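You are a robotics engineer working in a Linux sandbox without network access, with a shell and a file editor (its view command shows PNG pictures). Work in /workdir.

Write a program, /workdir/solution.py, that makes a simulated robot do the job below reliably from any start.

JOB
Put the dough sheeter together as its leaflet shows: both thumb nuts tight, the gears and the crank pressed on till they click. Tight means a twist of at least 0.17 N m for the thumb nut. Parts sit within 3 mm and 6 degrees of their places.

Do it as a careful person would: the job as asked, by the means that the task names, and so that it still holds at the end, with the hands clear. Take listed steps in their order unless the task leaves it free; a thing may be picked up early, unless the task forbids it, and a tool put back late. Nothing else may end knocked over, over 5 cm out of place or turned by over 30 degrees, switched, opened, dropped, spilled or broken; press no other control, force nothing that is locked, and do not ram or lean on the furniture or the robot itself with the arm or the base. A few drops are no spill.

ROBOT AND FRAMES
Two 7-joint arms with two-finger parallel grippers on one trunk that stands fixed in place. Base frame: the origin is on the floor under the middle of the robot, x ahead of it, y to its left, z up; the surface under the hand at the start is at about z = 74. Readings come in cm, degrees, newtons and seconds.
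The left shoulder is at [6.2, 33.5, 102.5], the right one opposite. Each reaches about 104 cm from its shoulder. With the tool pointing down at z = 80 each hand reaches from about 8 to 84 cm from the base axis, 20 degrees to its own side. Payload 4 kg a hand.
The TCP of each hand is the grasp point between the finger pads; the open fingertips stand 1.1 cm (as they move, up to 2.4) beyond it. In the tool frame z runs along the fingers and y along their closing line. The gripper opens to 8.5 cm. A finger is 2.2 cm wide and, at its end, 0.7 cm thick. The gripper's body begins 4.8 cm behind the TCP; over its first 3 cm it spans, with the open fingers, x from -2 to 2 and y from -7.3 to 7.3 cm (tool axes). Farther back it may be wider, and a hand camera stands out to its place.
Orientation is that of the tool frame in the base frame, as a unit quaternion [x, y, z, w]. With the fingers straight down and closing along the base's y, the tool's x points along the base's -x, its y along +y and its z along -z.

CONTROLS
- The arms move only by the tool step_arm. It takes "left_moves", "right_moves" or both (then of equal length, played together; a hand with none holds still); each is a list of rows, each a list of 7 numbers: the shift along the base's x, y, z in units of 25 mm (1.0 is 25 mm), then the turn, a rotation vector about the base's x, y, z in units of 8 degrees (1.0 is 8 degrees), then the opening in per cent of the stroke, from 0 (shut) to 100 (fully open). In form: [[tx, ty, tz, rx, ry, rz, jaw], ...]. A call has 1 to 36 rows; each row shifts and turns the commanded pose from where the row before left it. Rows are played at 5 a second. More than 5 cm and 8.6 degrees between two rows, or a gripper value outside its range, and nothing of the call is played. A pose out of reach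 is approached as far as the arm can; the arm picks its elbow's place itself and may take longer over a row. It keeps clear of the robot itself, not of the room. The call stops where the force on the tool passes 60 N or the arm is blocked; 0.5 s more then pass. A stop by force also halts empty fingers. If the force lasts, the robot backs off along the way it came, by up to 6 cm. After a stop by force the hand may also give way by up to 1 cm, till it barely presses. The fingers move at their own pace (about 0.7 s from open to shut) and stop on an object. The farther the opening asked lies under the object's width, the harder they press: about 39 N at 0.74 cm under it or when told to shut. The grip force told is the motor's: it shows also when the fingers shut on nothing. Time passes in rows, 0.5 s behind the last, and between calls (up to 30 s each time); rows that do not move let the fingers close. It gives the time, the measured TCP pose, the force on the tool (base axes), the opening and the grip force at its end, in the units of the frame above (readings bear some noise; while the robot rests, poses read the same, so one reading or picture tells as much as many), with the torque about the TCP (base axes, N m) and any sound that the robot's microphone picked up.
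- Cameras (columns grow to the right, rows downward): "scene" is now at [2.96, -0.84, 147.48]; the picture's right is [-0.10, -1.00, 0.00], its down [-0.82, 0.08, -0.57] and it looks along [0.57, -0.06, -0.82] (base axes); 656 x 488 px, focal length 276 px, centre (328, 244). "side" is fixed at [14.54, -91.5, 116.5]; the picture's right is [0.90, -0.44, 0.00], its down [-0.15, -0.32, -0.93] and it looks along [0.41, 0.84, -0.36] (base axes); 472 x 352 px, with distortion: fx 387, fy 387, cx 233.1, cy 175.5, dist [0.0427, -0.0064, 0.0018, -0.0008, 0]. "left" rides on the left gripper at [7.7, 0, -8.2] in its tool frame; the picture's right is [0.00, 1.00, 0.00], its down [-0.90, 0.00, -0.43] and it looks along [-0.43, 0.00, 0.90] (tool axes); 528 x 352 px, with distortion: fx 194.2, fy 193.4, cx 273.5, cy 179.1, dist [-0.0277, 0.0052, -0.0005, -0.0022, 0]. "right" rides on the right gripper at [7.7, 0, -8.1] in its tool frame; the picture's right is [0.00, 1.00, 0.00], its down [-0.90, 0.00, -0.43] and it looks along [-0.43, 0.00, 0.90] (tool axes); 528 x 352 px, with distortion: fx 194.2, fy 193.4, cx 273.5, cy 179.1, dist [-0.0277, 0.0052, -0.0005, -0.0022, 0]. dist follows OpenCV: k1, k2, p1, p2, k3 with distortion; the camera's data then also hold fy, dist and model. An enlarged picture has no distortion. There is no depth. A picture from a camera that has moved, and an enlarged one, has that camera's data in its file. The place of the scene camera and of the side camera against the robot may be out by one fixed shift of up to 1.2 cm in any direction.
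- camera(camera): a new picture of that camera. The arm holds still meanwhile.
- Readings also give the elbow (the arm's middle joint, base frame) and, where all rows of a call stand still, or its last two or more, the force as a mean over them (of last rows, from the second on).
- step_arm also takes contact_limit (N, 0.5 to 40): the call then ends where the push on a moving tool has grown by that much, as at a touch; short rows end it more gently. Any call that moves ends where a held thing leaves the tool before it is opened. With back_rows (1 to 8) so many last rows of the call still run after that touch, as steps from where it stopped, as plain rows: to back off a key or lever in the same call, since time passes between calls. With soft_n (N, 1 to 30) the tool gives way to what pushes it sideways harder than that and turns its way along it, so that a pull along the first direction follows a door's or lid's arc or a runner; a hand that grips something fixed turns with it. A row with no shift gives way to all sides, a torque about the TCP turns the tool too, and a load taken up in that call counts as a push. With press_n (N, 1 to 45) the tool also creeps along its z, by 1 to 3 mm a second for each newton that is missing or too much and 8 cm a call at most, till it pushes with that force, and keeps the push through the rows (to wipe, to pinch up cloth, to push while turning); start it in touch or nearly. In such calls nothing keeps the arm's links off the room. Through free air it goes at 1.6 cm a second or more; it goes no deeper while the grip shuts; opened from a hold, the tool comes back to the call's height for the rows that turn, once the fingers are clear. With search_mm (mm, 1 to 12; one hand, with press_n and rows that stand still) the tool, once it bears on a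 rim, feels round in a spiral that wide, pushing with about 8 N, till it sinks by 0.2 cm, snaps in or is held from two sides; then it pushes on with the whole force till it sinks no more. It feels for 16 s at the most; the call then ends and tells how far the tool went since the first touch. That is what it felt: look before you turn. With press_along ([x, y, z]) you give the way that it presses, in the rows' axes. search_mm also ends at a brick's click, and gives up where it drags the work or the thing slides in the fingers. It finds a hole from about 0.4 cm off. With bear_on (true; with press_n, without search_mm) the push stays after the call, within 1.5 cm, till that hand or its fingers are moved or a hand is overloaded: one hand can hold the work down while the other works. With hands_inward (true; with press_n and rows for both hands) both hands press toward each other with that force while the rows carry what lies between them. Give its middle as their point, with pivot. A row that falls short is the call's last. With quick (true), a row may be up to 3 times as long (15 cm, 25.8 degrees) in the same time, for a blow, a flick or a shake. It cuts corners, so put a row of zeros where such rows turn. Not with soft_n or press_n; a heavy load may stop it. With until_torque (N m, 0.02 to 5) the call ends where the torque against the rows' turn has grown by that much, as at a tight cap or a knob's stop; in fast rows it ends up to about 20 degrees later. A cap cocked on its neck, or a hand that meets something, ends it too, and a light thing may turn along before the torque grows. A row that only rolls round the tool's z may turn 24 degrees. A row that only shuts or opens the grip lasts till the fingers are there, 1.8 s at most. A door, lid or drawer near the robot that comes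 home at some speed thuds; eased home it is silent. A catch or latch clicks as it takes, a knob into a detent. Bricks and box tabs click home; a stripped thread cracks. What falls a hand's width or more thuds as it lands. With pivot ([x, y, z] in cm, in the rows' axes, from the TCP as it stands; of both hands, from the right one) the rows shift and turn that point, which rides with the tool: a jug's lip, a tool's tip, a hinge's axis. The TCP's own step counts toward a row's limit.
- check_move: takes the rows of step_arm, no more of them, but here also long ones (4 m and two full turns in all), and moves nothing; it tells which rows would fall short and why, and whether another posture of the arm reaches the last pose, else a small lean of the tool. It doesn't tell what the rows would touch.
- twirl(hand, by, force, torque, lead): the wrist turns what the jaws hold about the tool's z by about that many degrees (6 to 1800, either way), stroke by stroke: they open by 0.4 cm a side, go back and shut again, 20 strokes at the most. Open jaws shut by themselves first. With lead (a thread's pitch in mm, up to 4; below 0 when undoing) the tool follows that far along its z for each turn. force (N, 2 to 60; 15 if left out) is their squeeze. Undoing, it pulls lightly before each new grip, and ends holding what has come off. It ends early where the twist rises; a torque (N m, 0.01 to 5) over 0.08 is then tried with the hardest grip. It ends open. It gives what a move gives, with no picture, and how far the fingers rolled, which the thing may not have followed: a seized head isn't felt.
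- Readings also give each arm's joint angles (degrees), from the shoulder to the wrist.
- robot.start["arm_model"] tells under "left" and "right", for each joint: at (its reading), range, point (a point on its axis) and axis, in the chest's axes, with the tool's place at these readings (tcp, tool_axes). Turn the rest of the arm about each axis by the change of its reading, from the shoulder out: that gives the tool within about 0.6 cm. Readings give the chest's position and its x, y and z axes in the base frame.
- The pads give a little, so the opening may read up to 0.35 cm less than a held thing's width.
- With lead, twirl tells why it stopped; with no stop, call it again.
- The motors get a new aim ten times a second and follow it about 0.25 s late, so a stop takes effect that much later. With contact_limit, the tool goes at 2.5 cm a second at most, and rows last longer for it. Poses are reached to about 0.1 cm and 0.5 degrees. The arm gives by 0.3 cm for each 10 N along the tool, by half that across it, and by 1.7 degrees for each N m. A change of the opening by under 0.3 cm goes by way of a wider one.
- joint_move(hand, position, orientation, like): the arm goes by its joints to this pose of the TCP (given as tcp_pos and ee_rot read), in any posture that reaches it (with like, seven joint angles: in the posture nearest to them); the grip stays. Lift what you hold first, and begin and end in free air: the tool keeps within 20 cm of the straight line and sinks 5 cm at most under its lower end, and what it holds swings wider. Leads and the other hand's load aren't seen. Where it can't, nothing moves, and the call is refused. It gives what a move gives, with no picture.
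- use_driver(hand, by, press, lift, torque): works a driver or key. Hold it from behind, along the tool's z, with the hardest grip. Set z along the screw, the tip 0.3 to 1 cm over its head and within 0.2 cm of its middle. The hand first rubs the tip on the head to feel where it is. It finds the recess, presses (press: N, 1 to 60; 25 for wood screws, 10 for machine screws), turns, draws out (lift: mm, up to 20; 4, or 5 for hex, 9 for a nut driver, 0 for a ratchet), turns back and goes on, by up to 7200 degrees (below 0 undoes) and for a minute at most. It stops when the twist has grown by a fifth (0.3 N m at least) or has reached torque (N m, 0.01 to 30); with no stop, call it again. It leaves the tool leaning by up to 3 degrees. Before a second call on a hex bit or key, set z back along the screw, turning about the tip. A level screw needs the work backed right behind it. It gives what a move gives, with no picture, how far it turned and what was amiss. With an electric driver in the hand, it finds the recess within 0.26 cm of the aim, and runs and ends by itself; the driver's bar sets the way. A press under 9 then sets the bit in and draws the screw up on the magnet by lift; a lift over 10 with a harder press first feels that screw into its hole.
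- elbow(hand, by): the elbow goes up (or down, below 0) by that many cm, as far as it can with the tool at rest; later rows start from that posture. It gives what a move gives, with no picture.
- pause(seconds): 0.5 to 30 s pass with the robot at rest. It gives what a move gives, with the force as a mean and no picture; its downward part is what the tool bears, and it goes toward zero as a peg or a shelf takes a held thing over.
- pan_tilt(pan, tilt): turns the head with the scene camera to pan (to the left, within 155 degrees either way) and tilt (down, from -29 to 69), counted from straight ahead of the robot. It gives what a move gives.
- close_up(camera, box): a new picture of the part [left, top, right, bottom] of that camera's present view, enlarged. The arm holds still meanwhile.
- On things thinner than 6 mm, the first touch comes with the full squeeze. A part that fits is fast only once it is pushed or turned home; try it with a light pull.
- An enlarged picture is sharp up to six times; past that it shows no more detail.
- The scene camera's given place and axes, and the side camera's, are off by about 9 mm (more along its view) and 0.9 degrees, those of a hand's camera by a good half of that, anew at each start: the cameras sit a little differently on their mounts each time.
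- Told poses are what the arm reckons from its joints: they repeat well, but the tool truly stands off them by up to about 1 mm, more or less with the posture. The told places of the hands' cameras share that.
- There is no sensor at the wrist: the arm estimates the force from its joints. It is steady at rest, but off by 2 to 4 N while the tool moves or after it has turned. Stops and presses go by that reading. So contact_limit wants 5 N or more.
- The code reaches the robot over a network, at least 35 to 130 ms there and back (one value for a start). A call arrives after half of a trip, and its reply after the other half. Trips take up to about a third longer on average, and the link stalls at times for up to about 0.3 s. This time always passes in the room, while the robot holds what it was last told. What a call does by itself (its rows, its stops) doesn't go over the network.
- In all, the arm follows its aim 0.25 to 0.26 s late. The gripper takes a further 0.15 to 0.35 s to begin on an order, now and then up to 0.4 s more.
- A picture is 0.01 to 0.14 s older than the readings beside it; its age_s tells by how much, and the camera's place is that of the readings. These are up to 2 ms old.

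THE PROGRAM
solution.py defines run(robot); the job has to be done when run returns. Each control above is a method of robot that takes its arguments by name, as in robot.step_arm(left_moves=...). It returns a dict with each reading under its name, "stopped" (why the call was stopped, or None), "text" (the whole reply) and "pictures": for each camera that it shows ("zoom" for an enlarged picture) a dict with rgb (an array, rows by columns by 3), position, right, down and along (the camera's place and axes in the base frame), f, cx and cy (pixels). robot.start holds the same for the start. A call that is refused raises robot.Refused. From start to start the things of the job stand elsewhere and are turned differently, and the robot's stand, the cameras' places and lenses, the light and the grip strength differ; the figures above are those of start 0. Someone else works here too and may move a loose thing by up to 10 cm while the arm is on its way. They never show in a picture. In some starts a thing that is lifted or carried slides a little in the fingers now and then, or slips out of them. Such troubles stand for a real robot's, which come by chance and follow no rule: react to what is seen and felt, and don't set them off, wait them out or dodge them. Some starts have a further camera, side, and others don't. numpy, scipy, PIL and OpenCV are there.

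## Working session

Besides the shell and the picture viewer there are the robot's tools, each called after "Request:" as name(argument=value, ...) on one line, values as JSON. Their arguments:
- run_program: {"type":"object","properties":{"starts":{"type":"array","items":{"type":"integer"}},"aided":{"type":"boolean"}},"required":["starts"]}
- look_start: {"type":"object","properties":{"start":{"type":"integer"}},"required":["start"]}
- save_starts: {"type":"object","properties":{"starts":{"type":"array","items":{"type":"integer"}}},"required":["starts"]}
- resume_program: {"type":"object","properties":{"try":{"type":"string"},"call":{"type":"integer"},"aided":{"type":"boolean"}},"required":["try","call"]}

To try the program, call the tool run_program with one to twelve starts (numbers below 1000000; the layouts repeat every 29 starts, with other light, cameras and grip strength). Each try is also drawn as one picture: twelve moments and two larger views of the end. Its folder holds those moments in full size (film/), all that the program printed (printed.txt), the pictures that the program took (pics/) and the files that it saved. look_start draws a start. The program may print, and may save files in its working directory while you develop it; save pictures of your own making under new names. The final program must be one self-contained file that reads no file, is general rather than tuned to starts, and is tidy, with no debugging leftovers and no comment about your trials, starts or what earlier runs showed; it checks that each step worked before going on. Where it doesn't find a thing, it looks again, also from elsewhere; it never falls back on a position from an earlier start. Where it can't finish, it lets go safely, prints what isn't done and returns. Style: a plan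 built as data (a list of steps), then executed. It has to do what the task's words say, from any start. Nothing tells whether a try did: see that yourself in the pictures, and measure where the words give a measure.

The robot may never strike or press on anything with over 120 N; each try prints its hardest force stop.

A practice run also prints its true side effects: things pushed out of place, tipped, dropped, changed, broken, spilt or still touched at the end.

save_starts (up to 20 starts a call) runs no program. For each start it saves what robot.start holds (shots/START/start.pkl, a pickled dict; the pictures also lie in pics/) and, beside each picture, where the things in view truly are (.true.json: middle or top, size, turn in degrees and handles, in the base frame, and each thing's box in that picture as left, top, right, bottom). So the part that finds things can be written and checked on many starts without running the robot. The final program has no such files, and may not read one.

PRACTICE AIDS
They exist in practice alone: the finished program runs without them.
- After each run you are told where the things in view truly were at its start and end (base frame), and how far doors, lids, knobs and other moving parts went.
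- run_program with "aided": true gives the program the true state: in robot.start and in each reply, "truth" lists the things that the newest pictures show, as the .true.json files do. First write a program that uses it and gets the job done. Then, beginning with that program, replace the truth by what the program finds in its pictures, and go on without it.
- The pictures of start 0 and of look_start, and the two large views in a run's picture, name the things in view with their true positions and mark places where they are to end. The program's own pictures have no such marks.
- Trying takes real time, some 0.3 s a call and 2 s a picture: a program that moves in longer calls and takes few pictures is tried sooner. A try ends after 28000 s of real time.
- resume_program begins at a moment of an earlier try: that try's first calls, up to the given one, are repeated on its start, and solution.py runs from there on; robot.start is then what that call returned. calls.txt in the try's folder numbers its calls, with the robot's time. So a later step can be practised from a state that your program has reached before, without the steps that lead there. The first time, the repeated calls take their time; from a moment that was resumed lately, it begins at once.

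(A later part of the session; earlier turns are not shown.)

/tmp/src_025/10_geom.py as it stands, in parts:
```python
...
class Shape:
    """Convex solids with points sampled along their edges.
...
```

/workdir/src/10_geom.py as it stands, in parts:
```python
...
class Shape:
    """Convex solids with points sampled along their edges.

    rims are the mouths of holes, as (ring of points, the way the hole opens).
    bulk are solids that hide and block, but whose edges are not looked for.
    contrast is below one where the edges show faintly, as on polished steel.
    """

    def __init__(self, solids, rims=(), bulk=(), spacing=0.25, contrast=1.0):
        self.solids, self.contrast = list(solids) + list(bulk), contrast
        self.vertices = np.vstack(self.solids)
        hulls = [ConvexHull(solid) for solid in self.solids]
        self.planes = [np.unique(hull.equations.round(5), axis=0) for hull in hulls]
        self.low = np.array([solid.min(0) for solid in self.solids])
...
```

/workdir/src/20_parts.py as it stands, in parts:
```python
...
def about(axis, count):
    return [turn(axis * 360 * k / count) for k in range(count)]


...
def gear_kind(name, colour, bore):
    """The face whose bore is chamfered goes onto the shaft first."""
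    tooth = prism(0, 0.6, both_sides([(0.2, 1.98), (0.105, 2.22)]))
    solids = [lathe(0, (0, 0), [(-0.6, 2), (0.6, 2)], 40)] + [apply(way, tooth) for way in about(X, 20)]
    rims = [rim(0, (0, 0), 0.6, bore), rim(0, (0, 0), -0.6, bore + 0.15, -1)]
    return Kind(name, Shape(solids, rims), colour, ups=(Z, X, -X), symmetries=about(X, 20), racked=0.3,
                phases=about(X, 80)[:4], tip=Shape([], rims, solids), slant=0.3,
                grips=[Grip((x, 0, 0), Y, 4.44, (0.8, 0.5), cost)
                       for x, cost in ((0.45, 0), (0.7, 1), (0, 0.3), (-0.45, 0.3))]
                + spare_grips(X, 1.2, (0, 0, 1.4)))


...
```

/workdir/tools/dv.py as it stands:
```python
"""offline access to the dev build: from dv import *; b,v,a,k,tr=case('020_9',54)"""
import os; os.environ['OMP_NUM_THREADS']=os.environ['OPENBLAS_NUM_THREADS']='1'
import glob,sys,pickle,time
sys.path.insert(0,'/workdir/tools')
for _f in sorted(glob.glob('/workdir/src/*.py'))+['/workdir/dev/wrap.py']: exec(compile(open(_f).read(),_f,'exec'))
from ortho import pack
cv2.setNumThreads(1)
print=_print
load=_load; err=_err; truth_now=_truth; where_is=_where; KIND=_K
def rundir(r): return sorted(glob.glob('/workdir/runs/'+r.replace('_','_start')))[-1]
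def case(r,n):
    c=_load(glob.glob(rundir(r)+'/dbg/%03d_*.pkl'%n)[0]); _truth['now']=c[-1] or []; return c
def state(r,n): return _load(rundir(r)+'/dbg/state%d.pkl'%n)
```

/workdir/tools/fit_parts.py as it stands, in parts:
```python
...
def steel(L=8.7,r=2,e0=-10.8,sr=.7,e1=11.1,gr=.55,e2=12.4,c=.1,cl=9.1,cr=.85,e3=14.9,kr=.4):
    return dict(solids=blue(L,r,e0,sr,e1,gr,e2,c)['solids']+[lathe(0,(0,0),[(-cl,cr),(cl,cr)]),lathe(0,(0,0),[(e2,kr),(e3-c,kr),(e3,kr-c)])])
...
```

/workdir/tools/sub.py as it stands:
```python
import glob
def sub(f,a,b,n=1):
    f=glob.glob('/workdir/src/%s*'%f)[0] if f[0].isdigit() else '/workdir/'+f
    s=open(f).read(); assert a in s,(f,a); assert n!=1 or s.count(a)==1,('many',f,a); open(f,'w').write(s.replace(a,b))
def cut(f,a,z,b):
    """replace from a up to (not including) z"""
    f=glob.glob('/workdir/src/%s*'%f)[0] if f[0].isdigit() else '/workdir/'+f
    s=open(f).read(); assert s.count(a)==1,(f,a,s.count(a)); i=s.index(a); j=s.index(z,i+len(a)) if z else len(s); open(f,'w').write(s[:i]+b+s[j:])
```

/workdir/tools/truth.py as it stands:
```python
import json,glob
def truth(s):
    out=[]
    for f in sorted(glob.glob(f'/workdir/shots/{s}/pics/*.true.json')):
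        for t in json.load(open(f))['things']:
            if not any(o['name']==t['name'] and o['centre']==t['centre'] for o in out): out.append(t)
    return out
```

```bash
cd /workdir && python3 - <<'EOF'
import sys; sys.path.insert(0,'tools')
from sub import *
sub('20','Shape(solids, rims), colour, ups=(Z, X, -X), symmetries=about(X, 20), racked=0.3,\n                phases','Shape(solids, rims, contrast=0.72), colour, ups=(Z, X, -X), symmetries=about(X, 20),\n                racked=0.3, phases')
sub('10','contrast is below one where the edges show faintly, as on polished steel.','contrast is below one where the edges show faintly, as on polished steel or fine teeth.')
EOF
cat tools/build.py; cat src/40_find.py; cat tools/tfind.py
```

```text
import glob,sys
s=''.join(open(f).read() for f in sorted(glob.glob('/workdir/src/*.py')))
if 'final' not in sys.argv:
    s+='\n\n'+'\n'.join(a for a in sys.argv[1:] if '=' in a)+'\n'+open('/workdir/dev/wrap.py').read()
open('/workdir/solution.py','w').write(s); compile(s,'solution.py','exec'); print(len(s.splitlines()),'lines')


# ---------------------------------------------------------------------------
# Searching a picture for a thing
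# ---------------------------------------------------------------------------

DIRECTIONS = 8


def colour_masks(view):
    """Masks by colour name, with the picture's commonest tone taken as grey."""
    rgb = cv2.GaussianBlur(view.rgb, (0, 0), 1).astype(np.float32) + 4
    r, g, b = np.moveaxis(rgb / np.median(rgb[::4, ::4], (0, 1)), 2, 0)
    dark = (r < 0.65) & (g < 0.65) & (b < 0.75)
    return {"red": (r > 1.65 * g) & (r * b > 1.2 * g * g),
            "green": (g > 1.4 * r) & (g > 1.2 * b),
            "teal": (g > 1.4 * r) & (g < 1.2 * b) & (b < 1.35 * g),
            "blue": (b > 1.8 * r) & (b > 1.35 * g),
            "yellow": (r > 1.5 * b) & (g > 1.2 * b) & (r > 0.9 * g),
            "black": dark & (r < 1.5 * b + 0.08) & (g < 1.3 * r) & (b < 1.6 * r),
            "cream": (g > 1.1) | (g > 1.12 * b) & (r > 0.9 * g) & (r < 1.3 * g),
            None: np.ones(r.shape, bool)}


def edge_maps(view):
    """How plainly an edge runs through each pixel, for each direction."""
    dx, dy = (cv2.Sobel(view.smooth, -1, *way, scale=1 / 8) for way in ((1, 0), (0, 1)))
    xx, yy, xy = (cv2.blur(np.einsum("ijk,ijk->ij", a, b), (3, 3))
                  for a, b in ((dx, dx), (dy, dy), (dx, dy)))
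    power = np.hypot(xx - yy, 2 * xy) + 1e-6
    strength = 255 * power / (power + 7.0 ** 2)
    angles = np.arange(DIRECTIONS, dtype=np.float32) * 2 * np.pi / DIRECTIONS
    agreement = (((xx - yy) * np.cos(a) + 2 * xy * np.sin(a)) / power for a in angles)
    return [(strength * np.clip(2.5 * a - 1.3, 0, 1)).astype(np.uint8) for a in agreement]


def resting(kind, up):
    """The pose in which a thing lies on the plane z = 0 with its direction up on top."""
    tipped = pose(axes=Rotation.align_vectors([Z], [unit(up)])[0].as_matrix())
    lowest = apply(tipped, kind.shape.vertices)[:, 2].min()
    return shift(*-apply(tipped, kind.shape.middle)[:2], -lowest) @ tipped


def flattened(kind, where):
    """The nearest pose in which the thing can lie still, and whether that is its usual way."""
    ups = np.array([[symmetry[:3, :3] @ unit(up) for symmetry in kind.symmetries] for up in kind.ups])
    way, which = np.unravel_index((ups @ where[2, :3]).argmax(), ups.shape[:2])
    tip = Rotation.align_vectors([Z], [where[:3, :3] @ ups[way, which]])[0].as_rotvec(degrees=True)
    return turn_about(apply(where, kind.shape.middle), tip) @ where, way == 0


@functools.cache
def askew(kind):
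    """A kind like this one that may lie any way up, as it does when it leans on something."""
    ups = []
    for up in unit(np.random.default_rng(0).normal(size=(1500, 3))):
        twins = np.array(kind.symmetries)[:, :3, :3] @ up
        if not ups or (twins @ np.transpose(ups)).max() < 0.95:
            ups.append(up)
    return replace(kind, ups=ups, wobble=10)


def turned_over(kind, where):
    """Other ways of lying on the same spot, a quarter or a half turn away."""
    for axis, angle in itertools.product((X, Y, Z), (90, 180, 270)):
        turned = where @ turn_about(kind.shape.middle, angle * axis)
        if distance(turned, flattened(kind, turned)[0])[1] < 5:
            yield shift(z=max(TABLE, lowest(kind.shape, where)) - lowest(kind.shape, turned)) @ turned


def yaws(kind, up, step):
    """The turns about the vertical that make a difference to a thing lying that way."""
    swing = kind.swing / sum(unit(up) @ s[:3, :3] @ unit(up) > 0.999 for s in kind.symmetries)
    return [turn(Z * a) for a in np.linspace(-swing / 2, swing / 2, math.ceil(swing / step), False)]


def slack(shape):
    """How coarsely a shape is looked for."""
    return max(0.25, 0.14 * shape.radius ** 0.5)


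@functools.cache
def paint_marks(kind):
    """Points spread through the coloured part of a thing."""
    painted = Shape([], bulk=kind.shape.solids[:kind.painted])
    points = np.random.default_rng(0).uniform(*painted.corners[[0, -1]], (20000, 3))
    return points[painted.clearance(points, 0.1) < -0.08][:24]


@functools.cache
def sketch(shape, eye):
    """A few of the edge points that show from about there."""
    which = shape.edges_seen(np.array(eye))
    return which[np.linspace(0, len(which) - 1, 50 + 2 * len(shape.solids)).astype(int)]


def best_first(entries):
    return sorted(entries, key=lambda entry: -entry[0])


class Search:
    """Finds things in one view, given the things that are known to be there."""

    def __init__(self, view):
        self.view, self.masks, self.edges = view, colour_masks(view), edge_maps(view)

    def tint_map(self, kind, known):
        """Where the thing's colour shows; it counts less where a known thing accounts for it."""
        weights = np.ones(self.masks[None].shape, np.float32)
        for thing in known:
            if kind.colour in (None, thing.kind.colour):
                for solid in thing.kind.shape.solids[:thing.kind.painted]:
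                    corners = self.view.pixels(apply(thing.pose, solid)).round().astype(np.int32)
                    cv2.fillConvexPoly(weights, cv2.convexHull(corners), 0.6)
        return weights * self.masks[kind.colour]

    def widened(self, pixels):
        """The edge maps with each edge spread by so many pixels, and how much they are shrunk."""
        shrink = max(1, int(pixels / 1.5))
        disc = cv2.getStructuringElement(cv2.MORPH_ELLIPSE, (2 * round(0.8 * pixels) + 1,) * 2)
        maps = np.array([cv2.GaussianBlur(cv2.dilate(layer, disc)[::shrink, ::shrink], (0, 0),
                                          0.5 * pixels / shrink) for layer in self.edges])
        maps[:, [0, -1]] = 0
        return maps, shrink

    def slide(self, maps, layers, points, offsets, shrink=1):
        """The maps' mean under the points, for each shift of them."""
        projection = (self.view.projection / [[shrink], [shrink], [1]]).astype(np.float32)
        start = (points @ projection[:, :3].T + projection[:, 3]).astype(np.float32)
        moves = (offsets @ projection[:, :3].T).astype(np.float32)
        u, v, depth = (np.add.outer(moves[:, k], start[:, k]) for k in range(3))
        rows = np.clip(v / depth, 0, maps.shape[1] - 1) + np.float32(layers * maps.shape[1])
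        return cv2.remap(maps.reshape(-1, maps.shape[2]), u / depth, rows, cv2.INTER_NEAREST).mean(1)

    def guesses(self, kind, tints, screens, low, high, levels):
        """Slide the thing's outline over the region in each way it can lie; best poses first."""
        view, shape, eye = self.view, kind.shape, self.view.pose[:3, 3]
        away = np.linalg.norm(np.r_[(low + high) / 2, TABLE] - eye)
        maps, shrink = self.widened(slack(shape) * view.focal / away)
        counts = np.ceil((high - low) / min(40 * slack(shape), away / 3)).astype(int)
        cells = grid(*[np.linspace(a, b, 2 * n + 1)[1::2] for a, b, n in zip(low, high, counts)],
                     TABLE + np.array(levels))
        offsets = grid(*[np.arange(-side / 2, side / 2, 1.4 * slack(shape))
                         for side in (high - low) / counts], [0])
        found, marks, coarse = [], paint_marks(kind)[:12], 2.0 ** round(math.log2(away / 7))
        for up, cell in itertools.product(kind.ups, cells):
            rest = resting(kind, up)
            middle = cell + apply(rest, marks)[:, 2].mean() * Z
            if self.slide(tints[None], 0, middle[None], 1.4 * offsets).sum() < 5:
                continue
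            free = offsets[~screened(eye, middle + offsets, screens)]
            for yaw in yaws(kind, up, np.degrees(2.2 * slack(shape) / shape.radius)) if len(free) else ():
                where = pose(cell) @ yaw @ rest
                tint = self.slide(tints[None], 0, apply(where, marks), free)
                places, tint = free[tint > 0.55], tint[tint > 0.55]
                if len(places):
                    which = sketch(shape, tuple(np.round(apply(inverse(where), eye) / coarse) * coarse))
                    points = apply(where, shape.points[which])
                    ends = view.pixels(np.array([points, points + shape.pieces[which] @ where[:3, :3].T]))
                    across = np.arctan2(*((ends[1] - ends[0]) * [1, -1]).T)
                    layers = np.round(across / np.pi * DIRECTIONS) % DIRECTIONS
                    merits = tint * self.slide(maps, layers, points, places, shrink)
                    found.append((merits.max(), pose(places[merits.argmax()]) @ where))
        return [where for _, where in best_first(found)]

    def judge(self, kind, where, tints, screens):
        """Fit a guess to the picture; gives its merit and its fitted pose."""
        view, shape = self.view, kind.shape
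        middle = apply(where, shape.middle)
        belief = Belief(pose(middle), (2, 2, slack(shape) * kind.wobble ** 0.5, kind.wobble, kind.wobble, 15))
        sighting = Sighting(view, shape, [belief, Belief(pose(-middle) @ where)], screens)
        share = fit([sighting], [belief], (1.6 * slack(shape), 0.8 * slack(shape), 0.12))
        if kind.grips:
            share -= 0.1 * sighting.unexplained() / max(sighting.lengths.sum(), 1)
            share *= 1 if flattened(kind, sighting.placed())[1] else 0.95
        marks = apply(sighting.placed(), paint_marks(kind))
        shown = ~screened(view.pose[:3, 3], marks, sighting.screens) & view.contains(view.pixels(marks))
        tint = self.slide(tints[None], 0, marks[shown], np.zeros((1, 3)))[0] if shown.any() else 0
        return share * min(1, tint + 0.15) ** 2 * min(1, shown.mean() + 0.3), sighting.placed()

    def candidates(self, kind, known, low, high, count=1, levels=(0,)):
        """Poses that so many more things of a kind may have in a region, as (merit, pose), best first."""
        tints = self.tint_map(kind, known)
        screens = [(thing.kind.shape, thing.pose, 0.03) for thing in known]
        judged, tried = [], []
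        for where in self.guesses(kind, tints, screens + self.view.screens,
                                  np.array(low), np.array(high), levels):
            middle = apply(where, kind.shape.middle)
            alike = [up @ where[2, :3] > 0.99 for place, up in tried
                     if np.linalg.norm(place - middle) < 1 + kind.shape.radius / 2]
            if sum(alike) < 4:
                tried.append((middle, where[2, :3]))
                judged.append(self.judge(kind, where, tints, screens))
            if len(judged) >= 6 + (3 + 3 * len(kind.ups)) * count:
                break
        for _, where in best_first(judged)[:count + 1] if kind.swing == 360 else ():
            for pivot in (where[:3, 3], apply(where, kind.shape.middle)):
                judged.append(self.judge(kind, turn_about(pivot, 180 * Z) @ where, tints, screens))
        for _, where in best_first(judged)[:count] if len(kind.ups) > 1 else ():
            judged += [self.judge(kind, other, tints, screens) for other in turned_over(kind, where)]
        for (_, where), way in itertools.product(best_first(judged)[:count], (X, -X, Y, -Y)):
            judged.append(self.judge(kind, pose(2.5 * slack(kind.shape) * way) @ where, tints, screens))
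        for thing in known:
            for home in HOMES.get((kind, thing.kind), ()):
                merit, where = self.judge(kind, thing.pose @ home, tints, screens)
                judged.append((merit + 0.2 * (merit > 0.1), where))
        return ((merit, where) for merit, where in best_first(judged) if possible(Thing(kind, where), known))

    def find(self, kind, known, low, high, count=1, levels=(0,)):
        """The likeliest places of so many more things of a kind, as (merit, pose), best first."""
        found = []
        for merit, where in self.candidates(kind, known, low, high, count, levels):
            if not any(overlap(Thing(kind, where), Thing(kind, other)) for _, other in found):
                found.append((merit, where))
            if len(found) == count:
                break
        return found


def footing(shape, where, others):
    """How far a shape is from resting on the table or on other things; below zero it would lie in them."""
    return min([lowest(shape, where) - TABLE] + [gap(shape, where, other, 2.0) for other in others])


def borne(thing, others):
    """Whether a thing can lie there, if need be on something low that has not been seen."""
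    height = lowest(thing.kind.shape, thing.pose) - TABLE
    return height > -1.5 and (height < 3.6 or footing(thing.kind.shape, thing.pose, others) < 0.9)


def possible(thing, others):
    return borne(thing, others) and not any(overlap(thing, other) for other in others)


def distinct(kind, poses):
    """The poses without those that are much like an earlier one."""
    kept = []
    for where in poses:
        if all(abs(where @ np.array(kind.symmetries) - other).max((1, 2)).min() > 0.3 for other in kept):
            kept.append(where)
            yield where


def overlap(one, other):
    """Whether two things are taken to be where both can't be."""
    if one.kind is other.kind and np.linalg.norm(one.middle - other.middle) < one.kind.shape.radius / 2:
        return True
    marks = apply(inverse(other.pose) @ one.pose, paint_marks(one.kind))
    return (other.kind.shape.clearance(marks, 0.1) < 0).mean() > 0.25
import sys; sys.path.insert(0,'/workdir/tools')
import dv
from dv import *
from mosaic import full
from truth import truth
for a in sys.argv[1:]:
    if '=' in a: exec(a,dv.__dict__)
TN=dv._TN
def one(s):
    m=full(s); H=Head(None); v=View(m,Belief(told_pose(m)),H.mount); T=truth(s); t=time.time()
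    S=Search(v); out=[]; B=Bench(); B.add_found(S,LEAFLET,TABLE_LOW+BACK_ROW,TABLE_HIGH+BACK_ROW); B.find_frame(S,TABLE_LOW,TABLE_HIGH)
    f=[x for x in T if x['name']=='sheeter frame'][0]; true=on_table(pose(f['centre'])@turn(Z*f['yaw'])@pose(-FRAME.shape.middle))
    out.append('FLIP' if distance(true,B.frame.pose)[1]>90 else '    ')
    try: H.align(v,B.frame.pose,true)
    except Setback: out.append('ALIGN')
    B.things=[]; B.place_frame(true); known=B.things
    for k in KINDS:
        r=S.find(k,known,*np.array([TABLE_LOW, TABLE_HIGH]) + BACK_ROW * (k is LEAFLET),k.count)
        for i in range(k.count):
            if i>=len(r): out.append('--  '); continue
            merit,w=r[i]; e=' '; th=Thing(k,w)
            d=[np.linalg.norm((th.middle-x['centre'])) for x in T if x['name']==TN.get(k.name,k.name)]
            if d and min(d)>1.5 and len(d)==k.count and k is not CRANK: e='*' if min(d)>3 else '+'
            if merit>(.28 if k.grips else .22): known.append(th)
            out.append('%2.0f%s'%(100*merit,e))
    print('%2d'%s,''.join(out).replace(' (','('),'%.0fs'%(time.time()-t),flush=True)
    pickle.dump([(t.kind.name,t.pose) for t in known],open('/workdir/data/found%d.pkl'%s,'wb'))
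    cv2.imwrite('/workdir/view/found%d.png'%s,overlay(v,B,known,str(s))[0])
if __name__=='__main__':
    import multiprocessing as mp
    print('       '+''.join(k.name[:3*k.count-1].ljust(3*k.count) for k in KINDS))
    with mp.Pool(2) as p: p.map(one,[int(a) for a in sys.argv[1:] if '=' not in a] or range(29),1)
```

```bash
cd /workdir && python3 tools/build.py && (timeout 560 python3 tools/tfind.py 0 1 2 3 4 5 6 7 8 9 10 11 2>&1 | tail -15); timeout 200 python3 tools/tplan.py 3 2>&1 | tail -8; cat dev/wrap.py
```

```text
2570 lines
       le bo bl st ge di ge ca ro sc feed  ti beari cr bl br beari thumb 
 1     82 45 54 79 33+38 47 40 74 66 61 21*51 56 36 44 74 50 61 47 75 67  31s
 0     75 58 54 81 72 32 49 55 81 74 61 59 67 69 51 54 79 48 64 63 83 82  34s
 2     66 22 52 78 54 38 47 41 60 73 52 47 50 60 49 51 79 62 60 54 78 74  30s
 3 FLIP86 57 55 71 64 40 49 53 70 71 66 55 59 59 44 49 75 51 57 53 79 75  30s
 5     88 38 49 77 70 37 51 57 75 64 65 50 55 74 69 46 72 56 59 53 80 79  26s
 4     87 39 51 77 63 40 48 60 77 73 57 49 60 63 58 47 75 47 63 58 75 75  31s
 6     53 42 55 80 69 37 56 60 66 77 69 61 55 62 59 55 78 53 62 59 81 81  34s
 7     84 41 51 74 63 35 48 54 72 77 55 51 55 65 59 48 76 50 58 49 77 74  34s
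 8     74 63 48 72 58 39 48 60 75 79 64 56 62 75 30 44 79 48 59 22 75 74  29s
 9     81 59 51 79 76 36 50 60 84 81 65 60 65 65 65 55 84 51 70 52 83 83  31s
10     77 52 49 79 68 37 51 55 71 81 60 54 49 61 56 48 74 61 58 51 72 70  31s
11     87 41 56 81 55 39 49 52 79 79 53 51 60 56 52 46 73 49 63 50 76 74  28s
 3 8s l1 l2 l2 l2 l1 l3 l3 l1 r4 l2 l0 . l1 . l4 r5 r4 r1 20s
# ---- development wrapper: logs, overlays, saved state ----
import pickle, time, os, traceback, io
np.set_printoptions(precision=2, suppress=True, linewidth=200)
_G = globals(); _log = None; _F = None; _n = [0]; _truth = {}
_TN = {'frame': 'sheeter frame', 'scraper': 'roller scraper', 'crank': 'crank handle'}
def log(*a):
    if _log: print('%6.1f' % _F.link.readings['time'], *a, file=_log, flush=True)
_K = {k.name: k for k in KINDS + [FRAME]}
class _P(pickle.Pickler):
    def persistent_id(s, o):
        if isinstance(o, Kind): return ('kind', o.name)
        if isinstance(o, type) and _G.get(o.__name__) is o and o.__module__ == Kind.__module__: return ('class', o.__name__)
        if _F and o is _F.link.robot: return ('robot', 0)
class _U(pickle.Unpickler):
    robot = None
    def persistent_load(s, p): return _K[p[1]] if p[0] == 'kind' else _G[p[1]] if p[0] == 'class' else s.robot
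def _dump(o, f): _P(open(f, 'wb')).dump(o)
def _load(f, robot=None):
    u = _U(open(f, 'rb')); u.robot = robot; return u.load()
def _vget(s): return {k: v for k, v in s.__dict__.items() if k not in ('smooth', 'edge_pixels')}
def _vset(s, d):
    View.__init__(s, dict(rgb=d['rgb'], f=1, cx=0, cy=0), None, None); s.__dict__.update(d)
View.__getstate__, View.__setstate__ = _vget, _vset
def _err(thing):
    c = [t for t in _truth.get('now', []) if t['name'] == _TN.get(thing.kind.name, thing.kind.name)]
    if not c: return ''
    m = apply(thing.pose, (3.95, 5, 0)) if thing.kind is CRANK else thing.middle
    t = min(c, key=lambda t: np.linalg.norm(m - t['centre']))
    return 'ERR %s tilt %s' % (m - t['centre'], t['tilt'])
def _where(thing):
    w = thing.pose
    return '%s yaw %.1f up %s low %.2f' % (thing.middle, heading(w[:, 0]), w[2, :3], lowest(thing.kind.shape, w) - TABLE)
def overlay(view, bench, things, label):
    im = view.rgb[:, :, ::-1].copy(); sc = max(1, 700 / im.shape[1]); im = cv2.resize(im, None, fx=sc, fy=sc, interpolation=cv2.INTER_CUBIC); sh = []
    for t in things:
        s = Sighting(view, t.kind.shape, [Belief(t.pose)], bench.screens(t)); s.search(0.12); m = s.matches(0.05)[1]
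        sh.append((m @ s.lengths, s.lengths.sum()))
        for p, k in zip(s.pixels, m):
            cv2.circle(im, tuple(int(a) for a in np.round(((p + .5) * sc - .5) * 16)), 12, (0, 255, 0) if k > 0.25 else (255, 0, 255), -1, cv2.LINE_AA, 4)
    a, b = np.sum(sh, 0) if sh else (0, 0)
    cv2.putText(im, '%s %.2f' % (label, a / max(b, 1)), (5, 18), 0, 0.6, (255, 0, 0), 2)
    return im, '%.2f/%.0f' % (a / max(b, 1), b)
def _watch(name):
    inner = getattr(Bench, name)
    def outer(self, view, *a, **k):
        if not _log: return inner(self, view, *a, **k)
        _n[0] += 1; n = _n[0]; t0 = time.process_time()
        _dump((self, view, a, k, _truth.get('now')), 'dbg/%03d_%s.pkl' % (n, name))
        before = self.frame.pose if name == 'track_frame' else a[0].hold if name == 'track_hold' else a[0].pose
        r = inner(self, view, *a, **k); dt = time.process_time() - t0
        t = self.frame if name == 'track_frame' else a[0].held if name == 'track_hold' else a[0]
        if name == 'study':
            (a0, s0), (a1, s1) = [overlay(v, self, [t], '%d %s %s' % (n, name, t.kind.name)) for v in view]
            im, sh = np.hstack([a0, cv2.resize(a1, (a1.shape[1] * a0.shape[0] // a1.shape[0], a0.shape[0]))]), '%.2f/(%s %s)' % (r, s0, s1)
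        else: im, sh = overlay(view, self, self.machine if t is self.frame else [t], '%d %s %s' % (n, name, t.kind.name))
        cv2.imwrite('dbg/%03d_%s.jpg' % (n, name), im)
        d = difference(inverse(a[0].hold), inverse(before)) if name == 'track_hold' else difference(before, t.pose)
        log('  #%d %s %s %s d%s' % (n, name, t.kind.name, sh, d), np.array(r) if name == 'seat_miss' else _where(t) if name in ('settle', 'study') else '', _err(t), '%.1fs' % dt)
        return r
    setattr(Bench, name, outer)
for _m in ('track_frame', 'track_hold', 'settle', 'study', 'seat_miss'): _watch(_m)
_add = Bench.add_found
def _add2(self, search, kind, *a, **k):
    n0 = len(self.things); t0 = time.process_time()
    if _log and not hasattr(search, 'n'):
        _n[0] += 1; search.n = _n[0]; _dump((self, search.view, (kind,) + a, k, _truth.get('now')), 'dbg/%03d_add_found.pkl' % search.n)
    r = _add(self, search, kind, *a, **k)
    if _log:
        log('  #%d found %s' % (search.n, kind.name), *['%s %s' % (t.middle, _err(t)) for t in self.things[n0:]], '%.1fs' % (time.process_time() - t0))
        if kind is KINDS[-1] or self.missed or len(self.machine) > 1: cv2.imwrite('dbg/%03d_add_found.jpg' % search.n, overlay(search.view, self, self.things, '%d seek %s' % (search.n, kind.name))[0])
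    return r
Bench.add_found = _add2
_lk = Bench.likeliest
def _lk2(self, search, kind, *a):
    if _log: _n[0] += 1; _dump((self, search.view, (kind,) + a, {}, _truth.get('now')), 'dbg/%03d_likeliest.pkl' % _n[0])
    r = _lk(self, search, kind, *a)
    if _log:
        if r: log('  #%d likeliest %s' % (_n[0], kind.name), *['%s %s' % (t.middle, _err(t)) for t in r])
        cv2.imwrite('dbg/%03d_likeliest.jpg' % _n[0], overlay(search.view, self, r, '%d seek %s' % (_n[0], kind.name))[0])
    return r
Bench.likeliest = _lk2
_ff = Bench.find_frame
def _ff2(self, search, *a):
    if _log: _n[0] += 1; _dump((self, search.view, a, {}, _truth.get('now')), 'dbg/%03d_find_frame.pkl' % _n[0])
    r = _ff(self, search, *a)
    if _log:
        im, sh = overlay(search.view, self, self.machine, '%d frame' % _n[0]); cv2.imwrite('dbg/%03d_find_frame.jpg' % _n[0], im); log('  #%d find_frame' % _n[0], r, sh, _err(self.frame) if r else '')
    return r
Bench.find_frame = _ff2
_call = Link.call
def _call2(self, control, **a):
    try: r = _call(self, control, **a)
    except Setback as e: log('    REFUSED', str(e)[:150], a.get('position')); raise
    self.count = getattr(self, 'count', 0) + 1
    if 'truth' in r and control in ('close_up', 'camera'):
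        old = _truth.get('now', []) if _truth.get('n') == self.count - 1 else []
        _truth.update(now=old + r['truth'], n=self.count)
    h = a.get('hand') or ('left' if 'left_moves' in a else 'right' if 'right_moves' in a else None)
    opts = {k: v for k, v in a.items() if k in ('contact_limit', 'press_n', 'search_mm', 'until_torque', 'by', 'soft_n')}
    if h and (r['stopped'] or r.get('heard') or set(opts) - {'contact_limit'}):
        log('    c%d' % self.count, control, h, opts, r[h + '_tcp_pos'], 'F', r[h + '_wrist_force'], 'T', r[h + '_torque'], 'w', r[h + '_grip_width'], (r['stopped'] or '').split('; the commanded')[0][:150], r.get('heard') or '', r.get('fingers rolled', ''))
        if 'search_mm' in a and _G.get('VERBOSE'): log(r['text'])
    return r
Link.call = _call2
def _trace(cls, name, after):
    inner = getattr(cls, name)
    def outer(self, *a, **k):
        t0 = time.process_time(); r = None
        try:
            r = inner(self, *a, **k); return r
        finally:
            if _log: log(' ', name, after(self, r, *a), '%.1fs' % (time.process_time() - t0))
    setattr(cls, name, outer)
def _tilt(t): return np.degrees(np.arccos(np.clip(-t[2, 2], -1, 1)))
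_trace(Fitter, 'route', lambda s, r, t, *a: t.kind.name + (' %s cost %.1f w %.1f tilts %s open %s %s' % (r.hand, r.cost, r.grasp.width, [round(_tilt(v.empty[0])) for v in r.visits], [v.opening for v in r.visits], [b.kind.name for b in r.blockers] or '') if r else ' NONE'))
_trace(Fitter, 'pick', lambda s, r, t, *a: '%s %s w %.2f' % (t.kind.name, r, s.hand.width))
_trace(Fitter, 'set_down', lambda s, r, *a: str(s.hand.tool[:3, 3]))
_trace(Fitter, 'calibrate', lambda s, r, n: '%s %s frame %s %s' % (n, difference(CAMERA_MOUNT, s.hands[n].mount.pose), _where(s.bench.frame), _err(s.bench.frame)))
_trace(Fitter, 'feel_home', lambda s, r, goal, *a: 'tool-goal in frame %s rot %s' % (s.bench.frame.pose[:3, :3].T @ (s.hand.tool - goal)[:3, 3], s.bench.frame.pose[:3, :3].T @ turn_of(s.hand.tool @ inverse(goal))))
_trace(Fitter, 'tip_merit', lambda s, r, t, w: '%.2f %s' % (r or 0, _err(Thing(t.kind, w))))
_trace(Fitter, 'needed_pushes', lambda s, r: str(r[0]))
_trace(Fitter, 'push_frame', lambda s, r, p: '%s -> %s' % (p, _where(s.bench.frame)))
_trace(Fitter, 'shove', lambda s, r, t: '%s tilt %.0f %s' % (s.hand.name, _tilt(s.hand.tool), _where(t)))
_trace(Fitter, 'hand_over', lambda s, r, g: 'w %.2f' % s.hand.width)
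_pick = Fitter.pick; _drop = {}
def _pick2(self, thing, route):
    r = _pick(self, thing, route); step = _drop.get('step')
    if r and step and thing.kind is step.kind:
        hand, rng = self.hand, _drop['rng']; _drop['step'] = None; visit = route.visits[-1]
        if rng.uniform() < 0.45:
            low = [t for t in visit.loaded if t[2, 3] > visit.loaded[0][2, 3] + 9.5][::-1]; hand.follow(low); hand.way_out = visit.loaded; how = 'lift'
        else:
            f = rng.uniform(0.25, 0.95); t = arm_at(hand.name, hand.joints * (1 - f) + f * joints_for(hand.name, route.visits[0].loaded[-1]))[1]
            hand.travel(t, self.bench.things); how = 'carry %.2f' % f
        hand.follow([hand.aim @ turn(rng.normal(0, 4, 3))]); thing.pose, hand.held = hand.tool @ hand.hold, None
        log('DROP', how, thing.kind.name, hand.tool[:3, 3]); hand.set_jaws(min(hand.width + 2, STROKE))
        raise Missing(thing, 'DROP')
    return r
Fitter.pick = _pick2
_print = print
def print(*a, **k):
    if 'file' not in k: log(*a)
    if 'file' in k or not (str(a[0]).startswith(('Done', 'NOT DONE')) or str(a[0]).endswith('DROP')): _print(*a, **k)
def run(robot):
    global _log, _F
    os.makedirs('dbg', exist_ok=True); _log = open('log.txt', 'w'); first = 0; t0 = time.time(); c0 = time.process_time()
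    if _G.get('RESUME'):
        first = RESUME[1]; _F = _load('/workdir/runs/%s/dbg/state%d.pkl' % RESUME, robot)
    else: _F = Fitter(robot)
    ok = True
    try:
        for i, step in list(enumerate(PLAN))[first:_G.get('LAST', 99) + 1]:
            _dump(_F, 'dbg/state%d.pkl' % i); log('STEP %d call %d real %.0f cpu %.0f: %s' % (i, getattr(_F.link, 'count', 0), time.time() - t0, time.process_time() - c0, step.text))
            if i in _G.get('DROP', ()) and step.action is Fitter.fit:
                _drop.update(step=step, rng=np.random.default_rng([i, int(1000 * abs(_F.bench.ground[3][0]))]))
            ok = _F.carry_out(step)
            if not ok: break
        _dump(_F, 'dbg/state%d.pkl' % (i + 1)); log('END call %d' % _F.link.count)
        if i == len(PLAN) - 1 or not ok: _F.stand_down()
    except Exception:
        ok = False; print(traceback.format_exc()[-900:])
    print('ALL DONE' if ok else 'FAILED', 'step', i, 'sim %.0f real %.0f cpu %.0f' % (_F.link.readings['time'], time.time() - t0, time.process_time() - c0))
```

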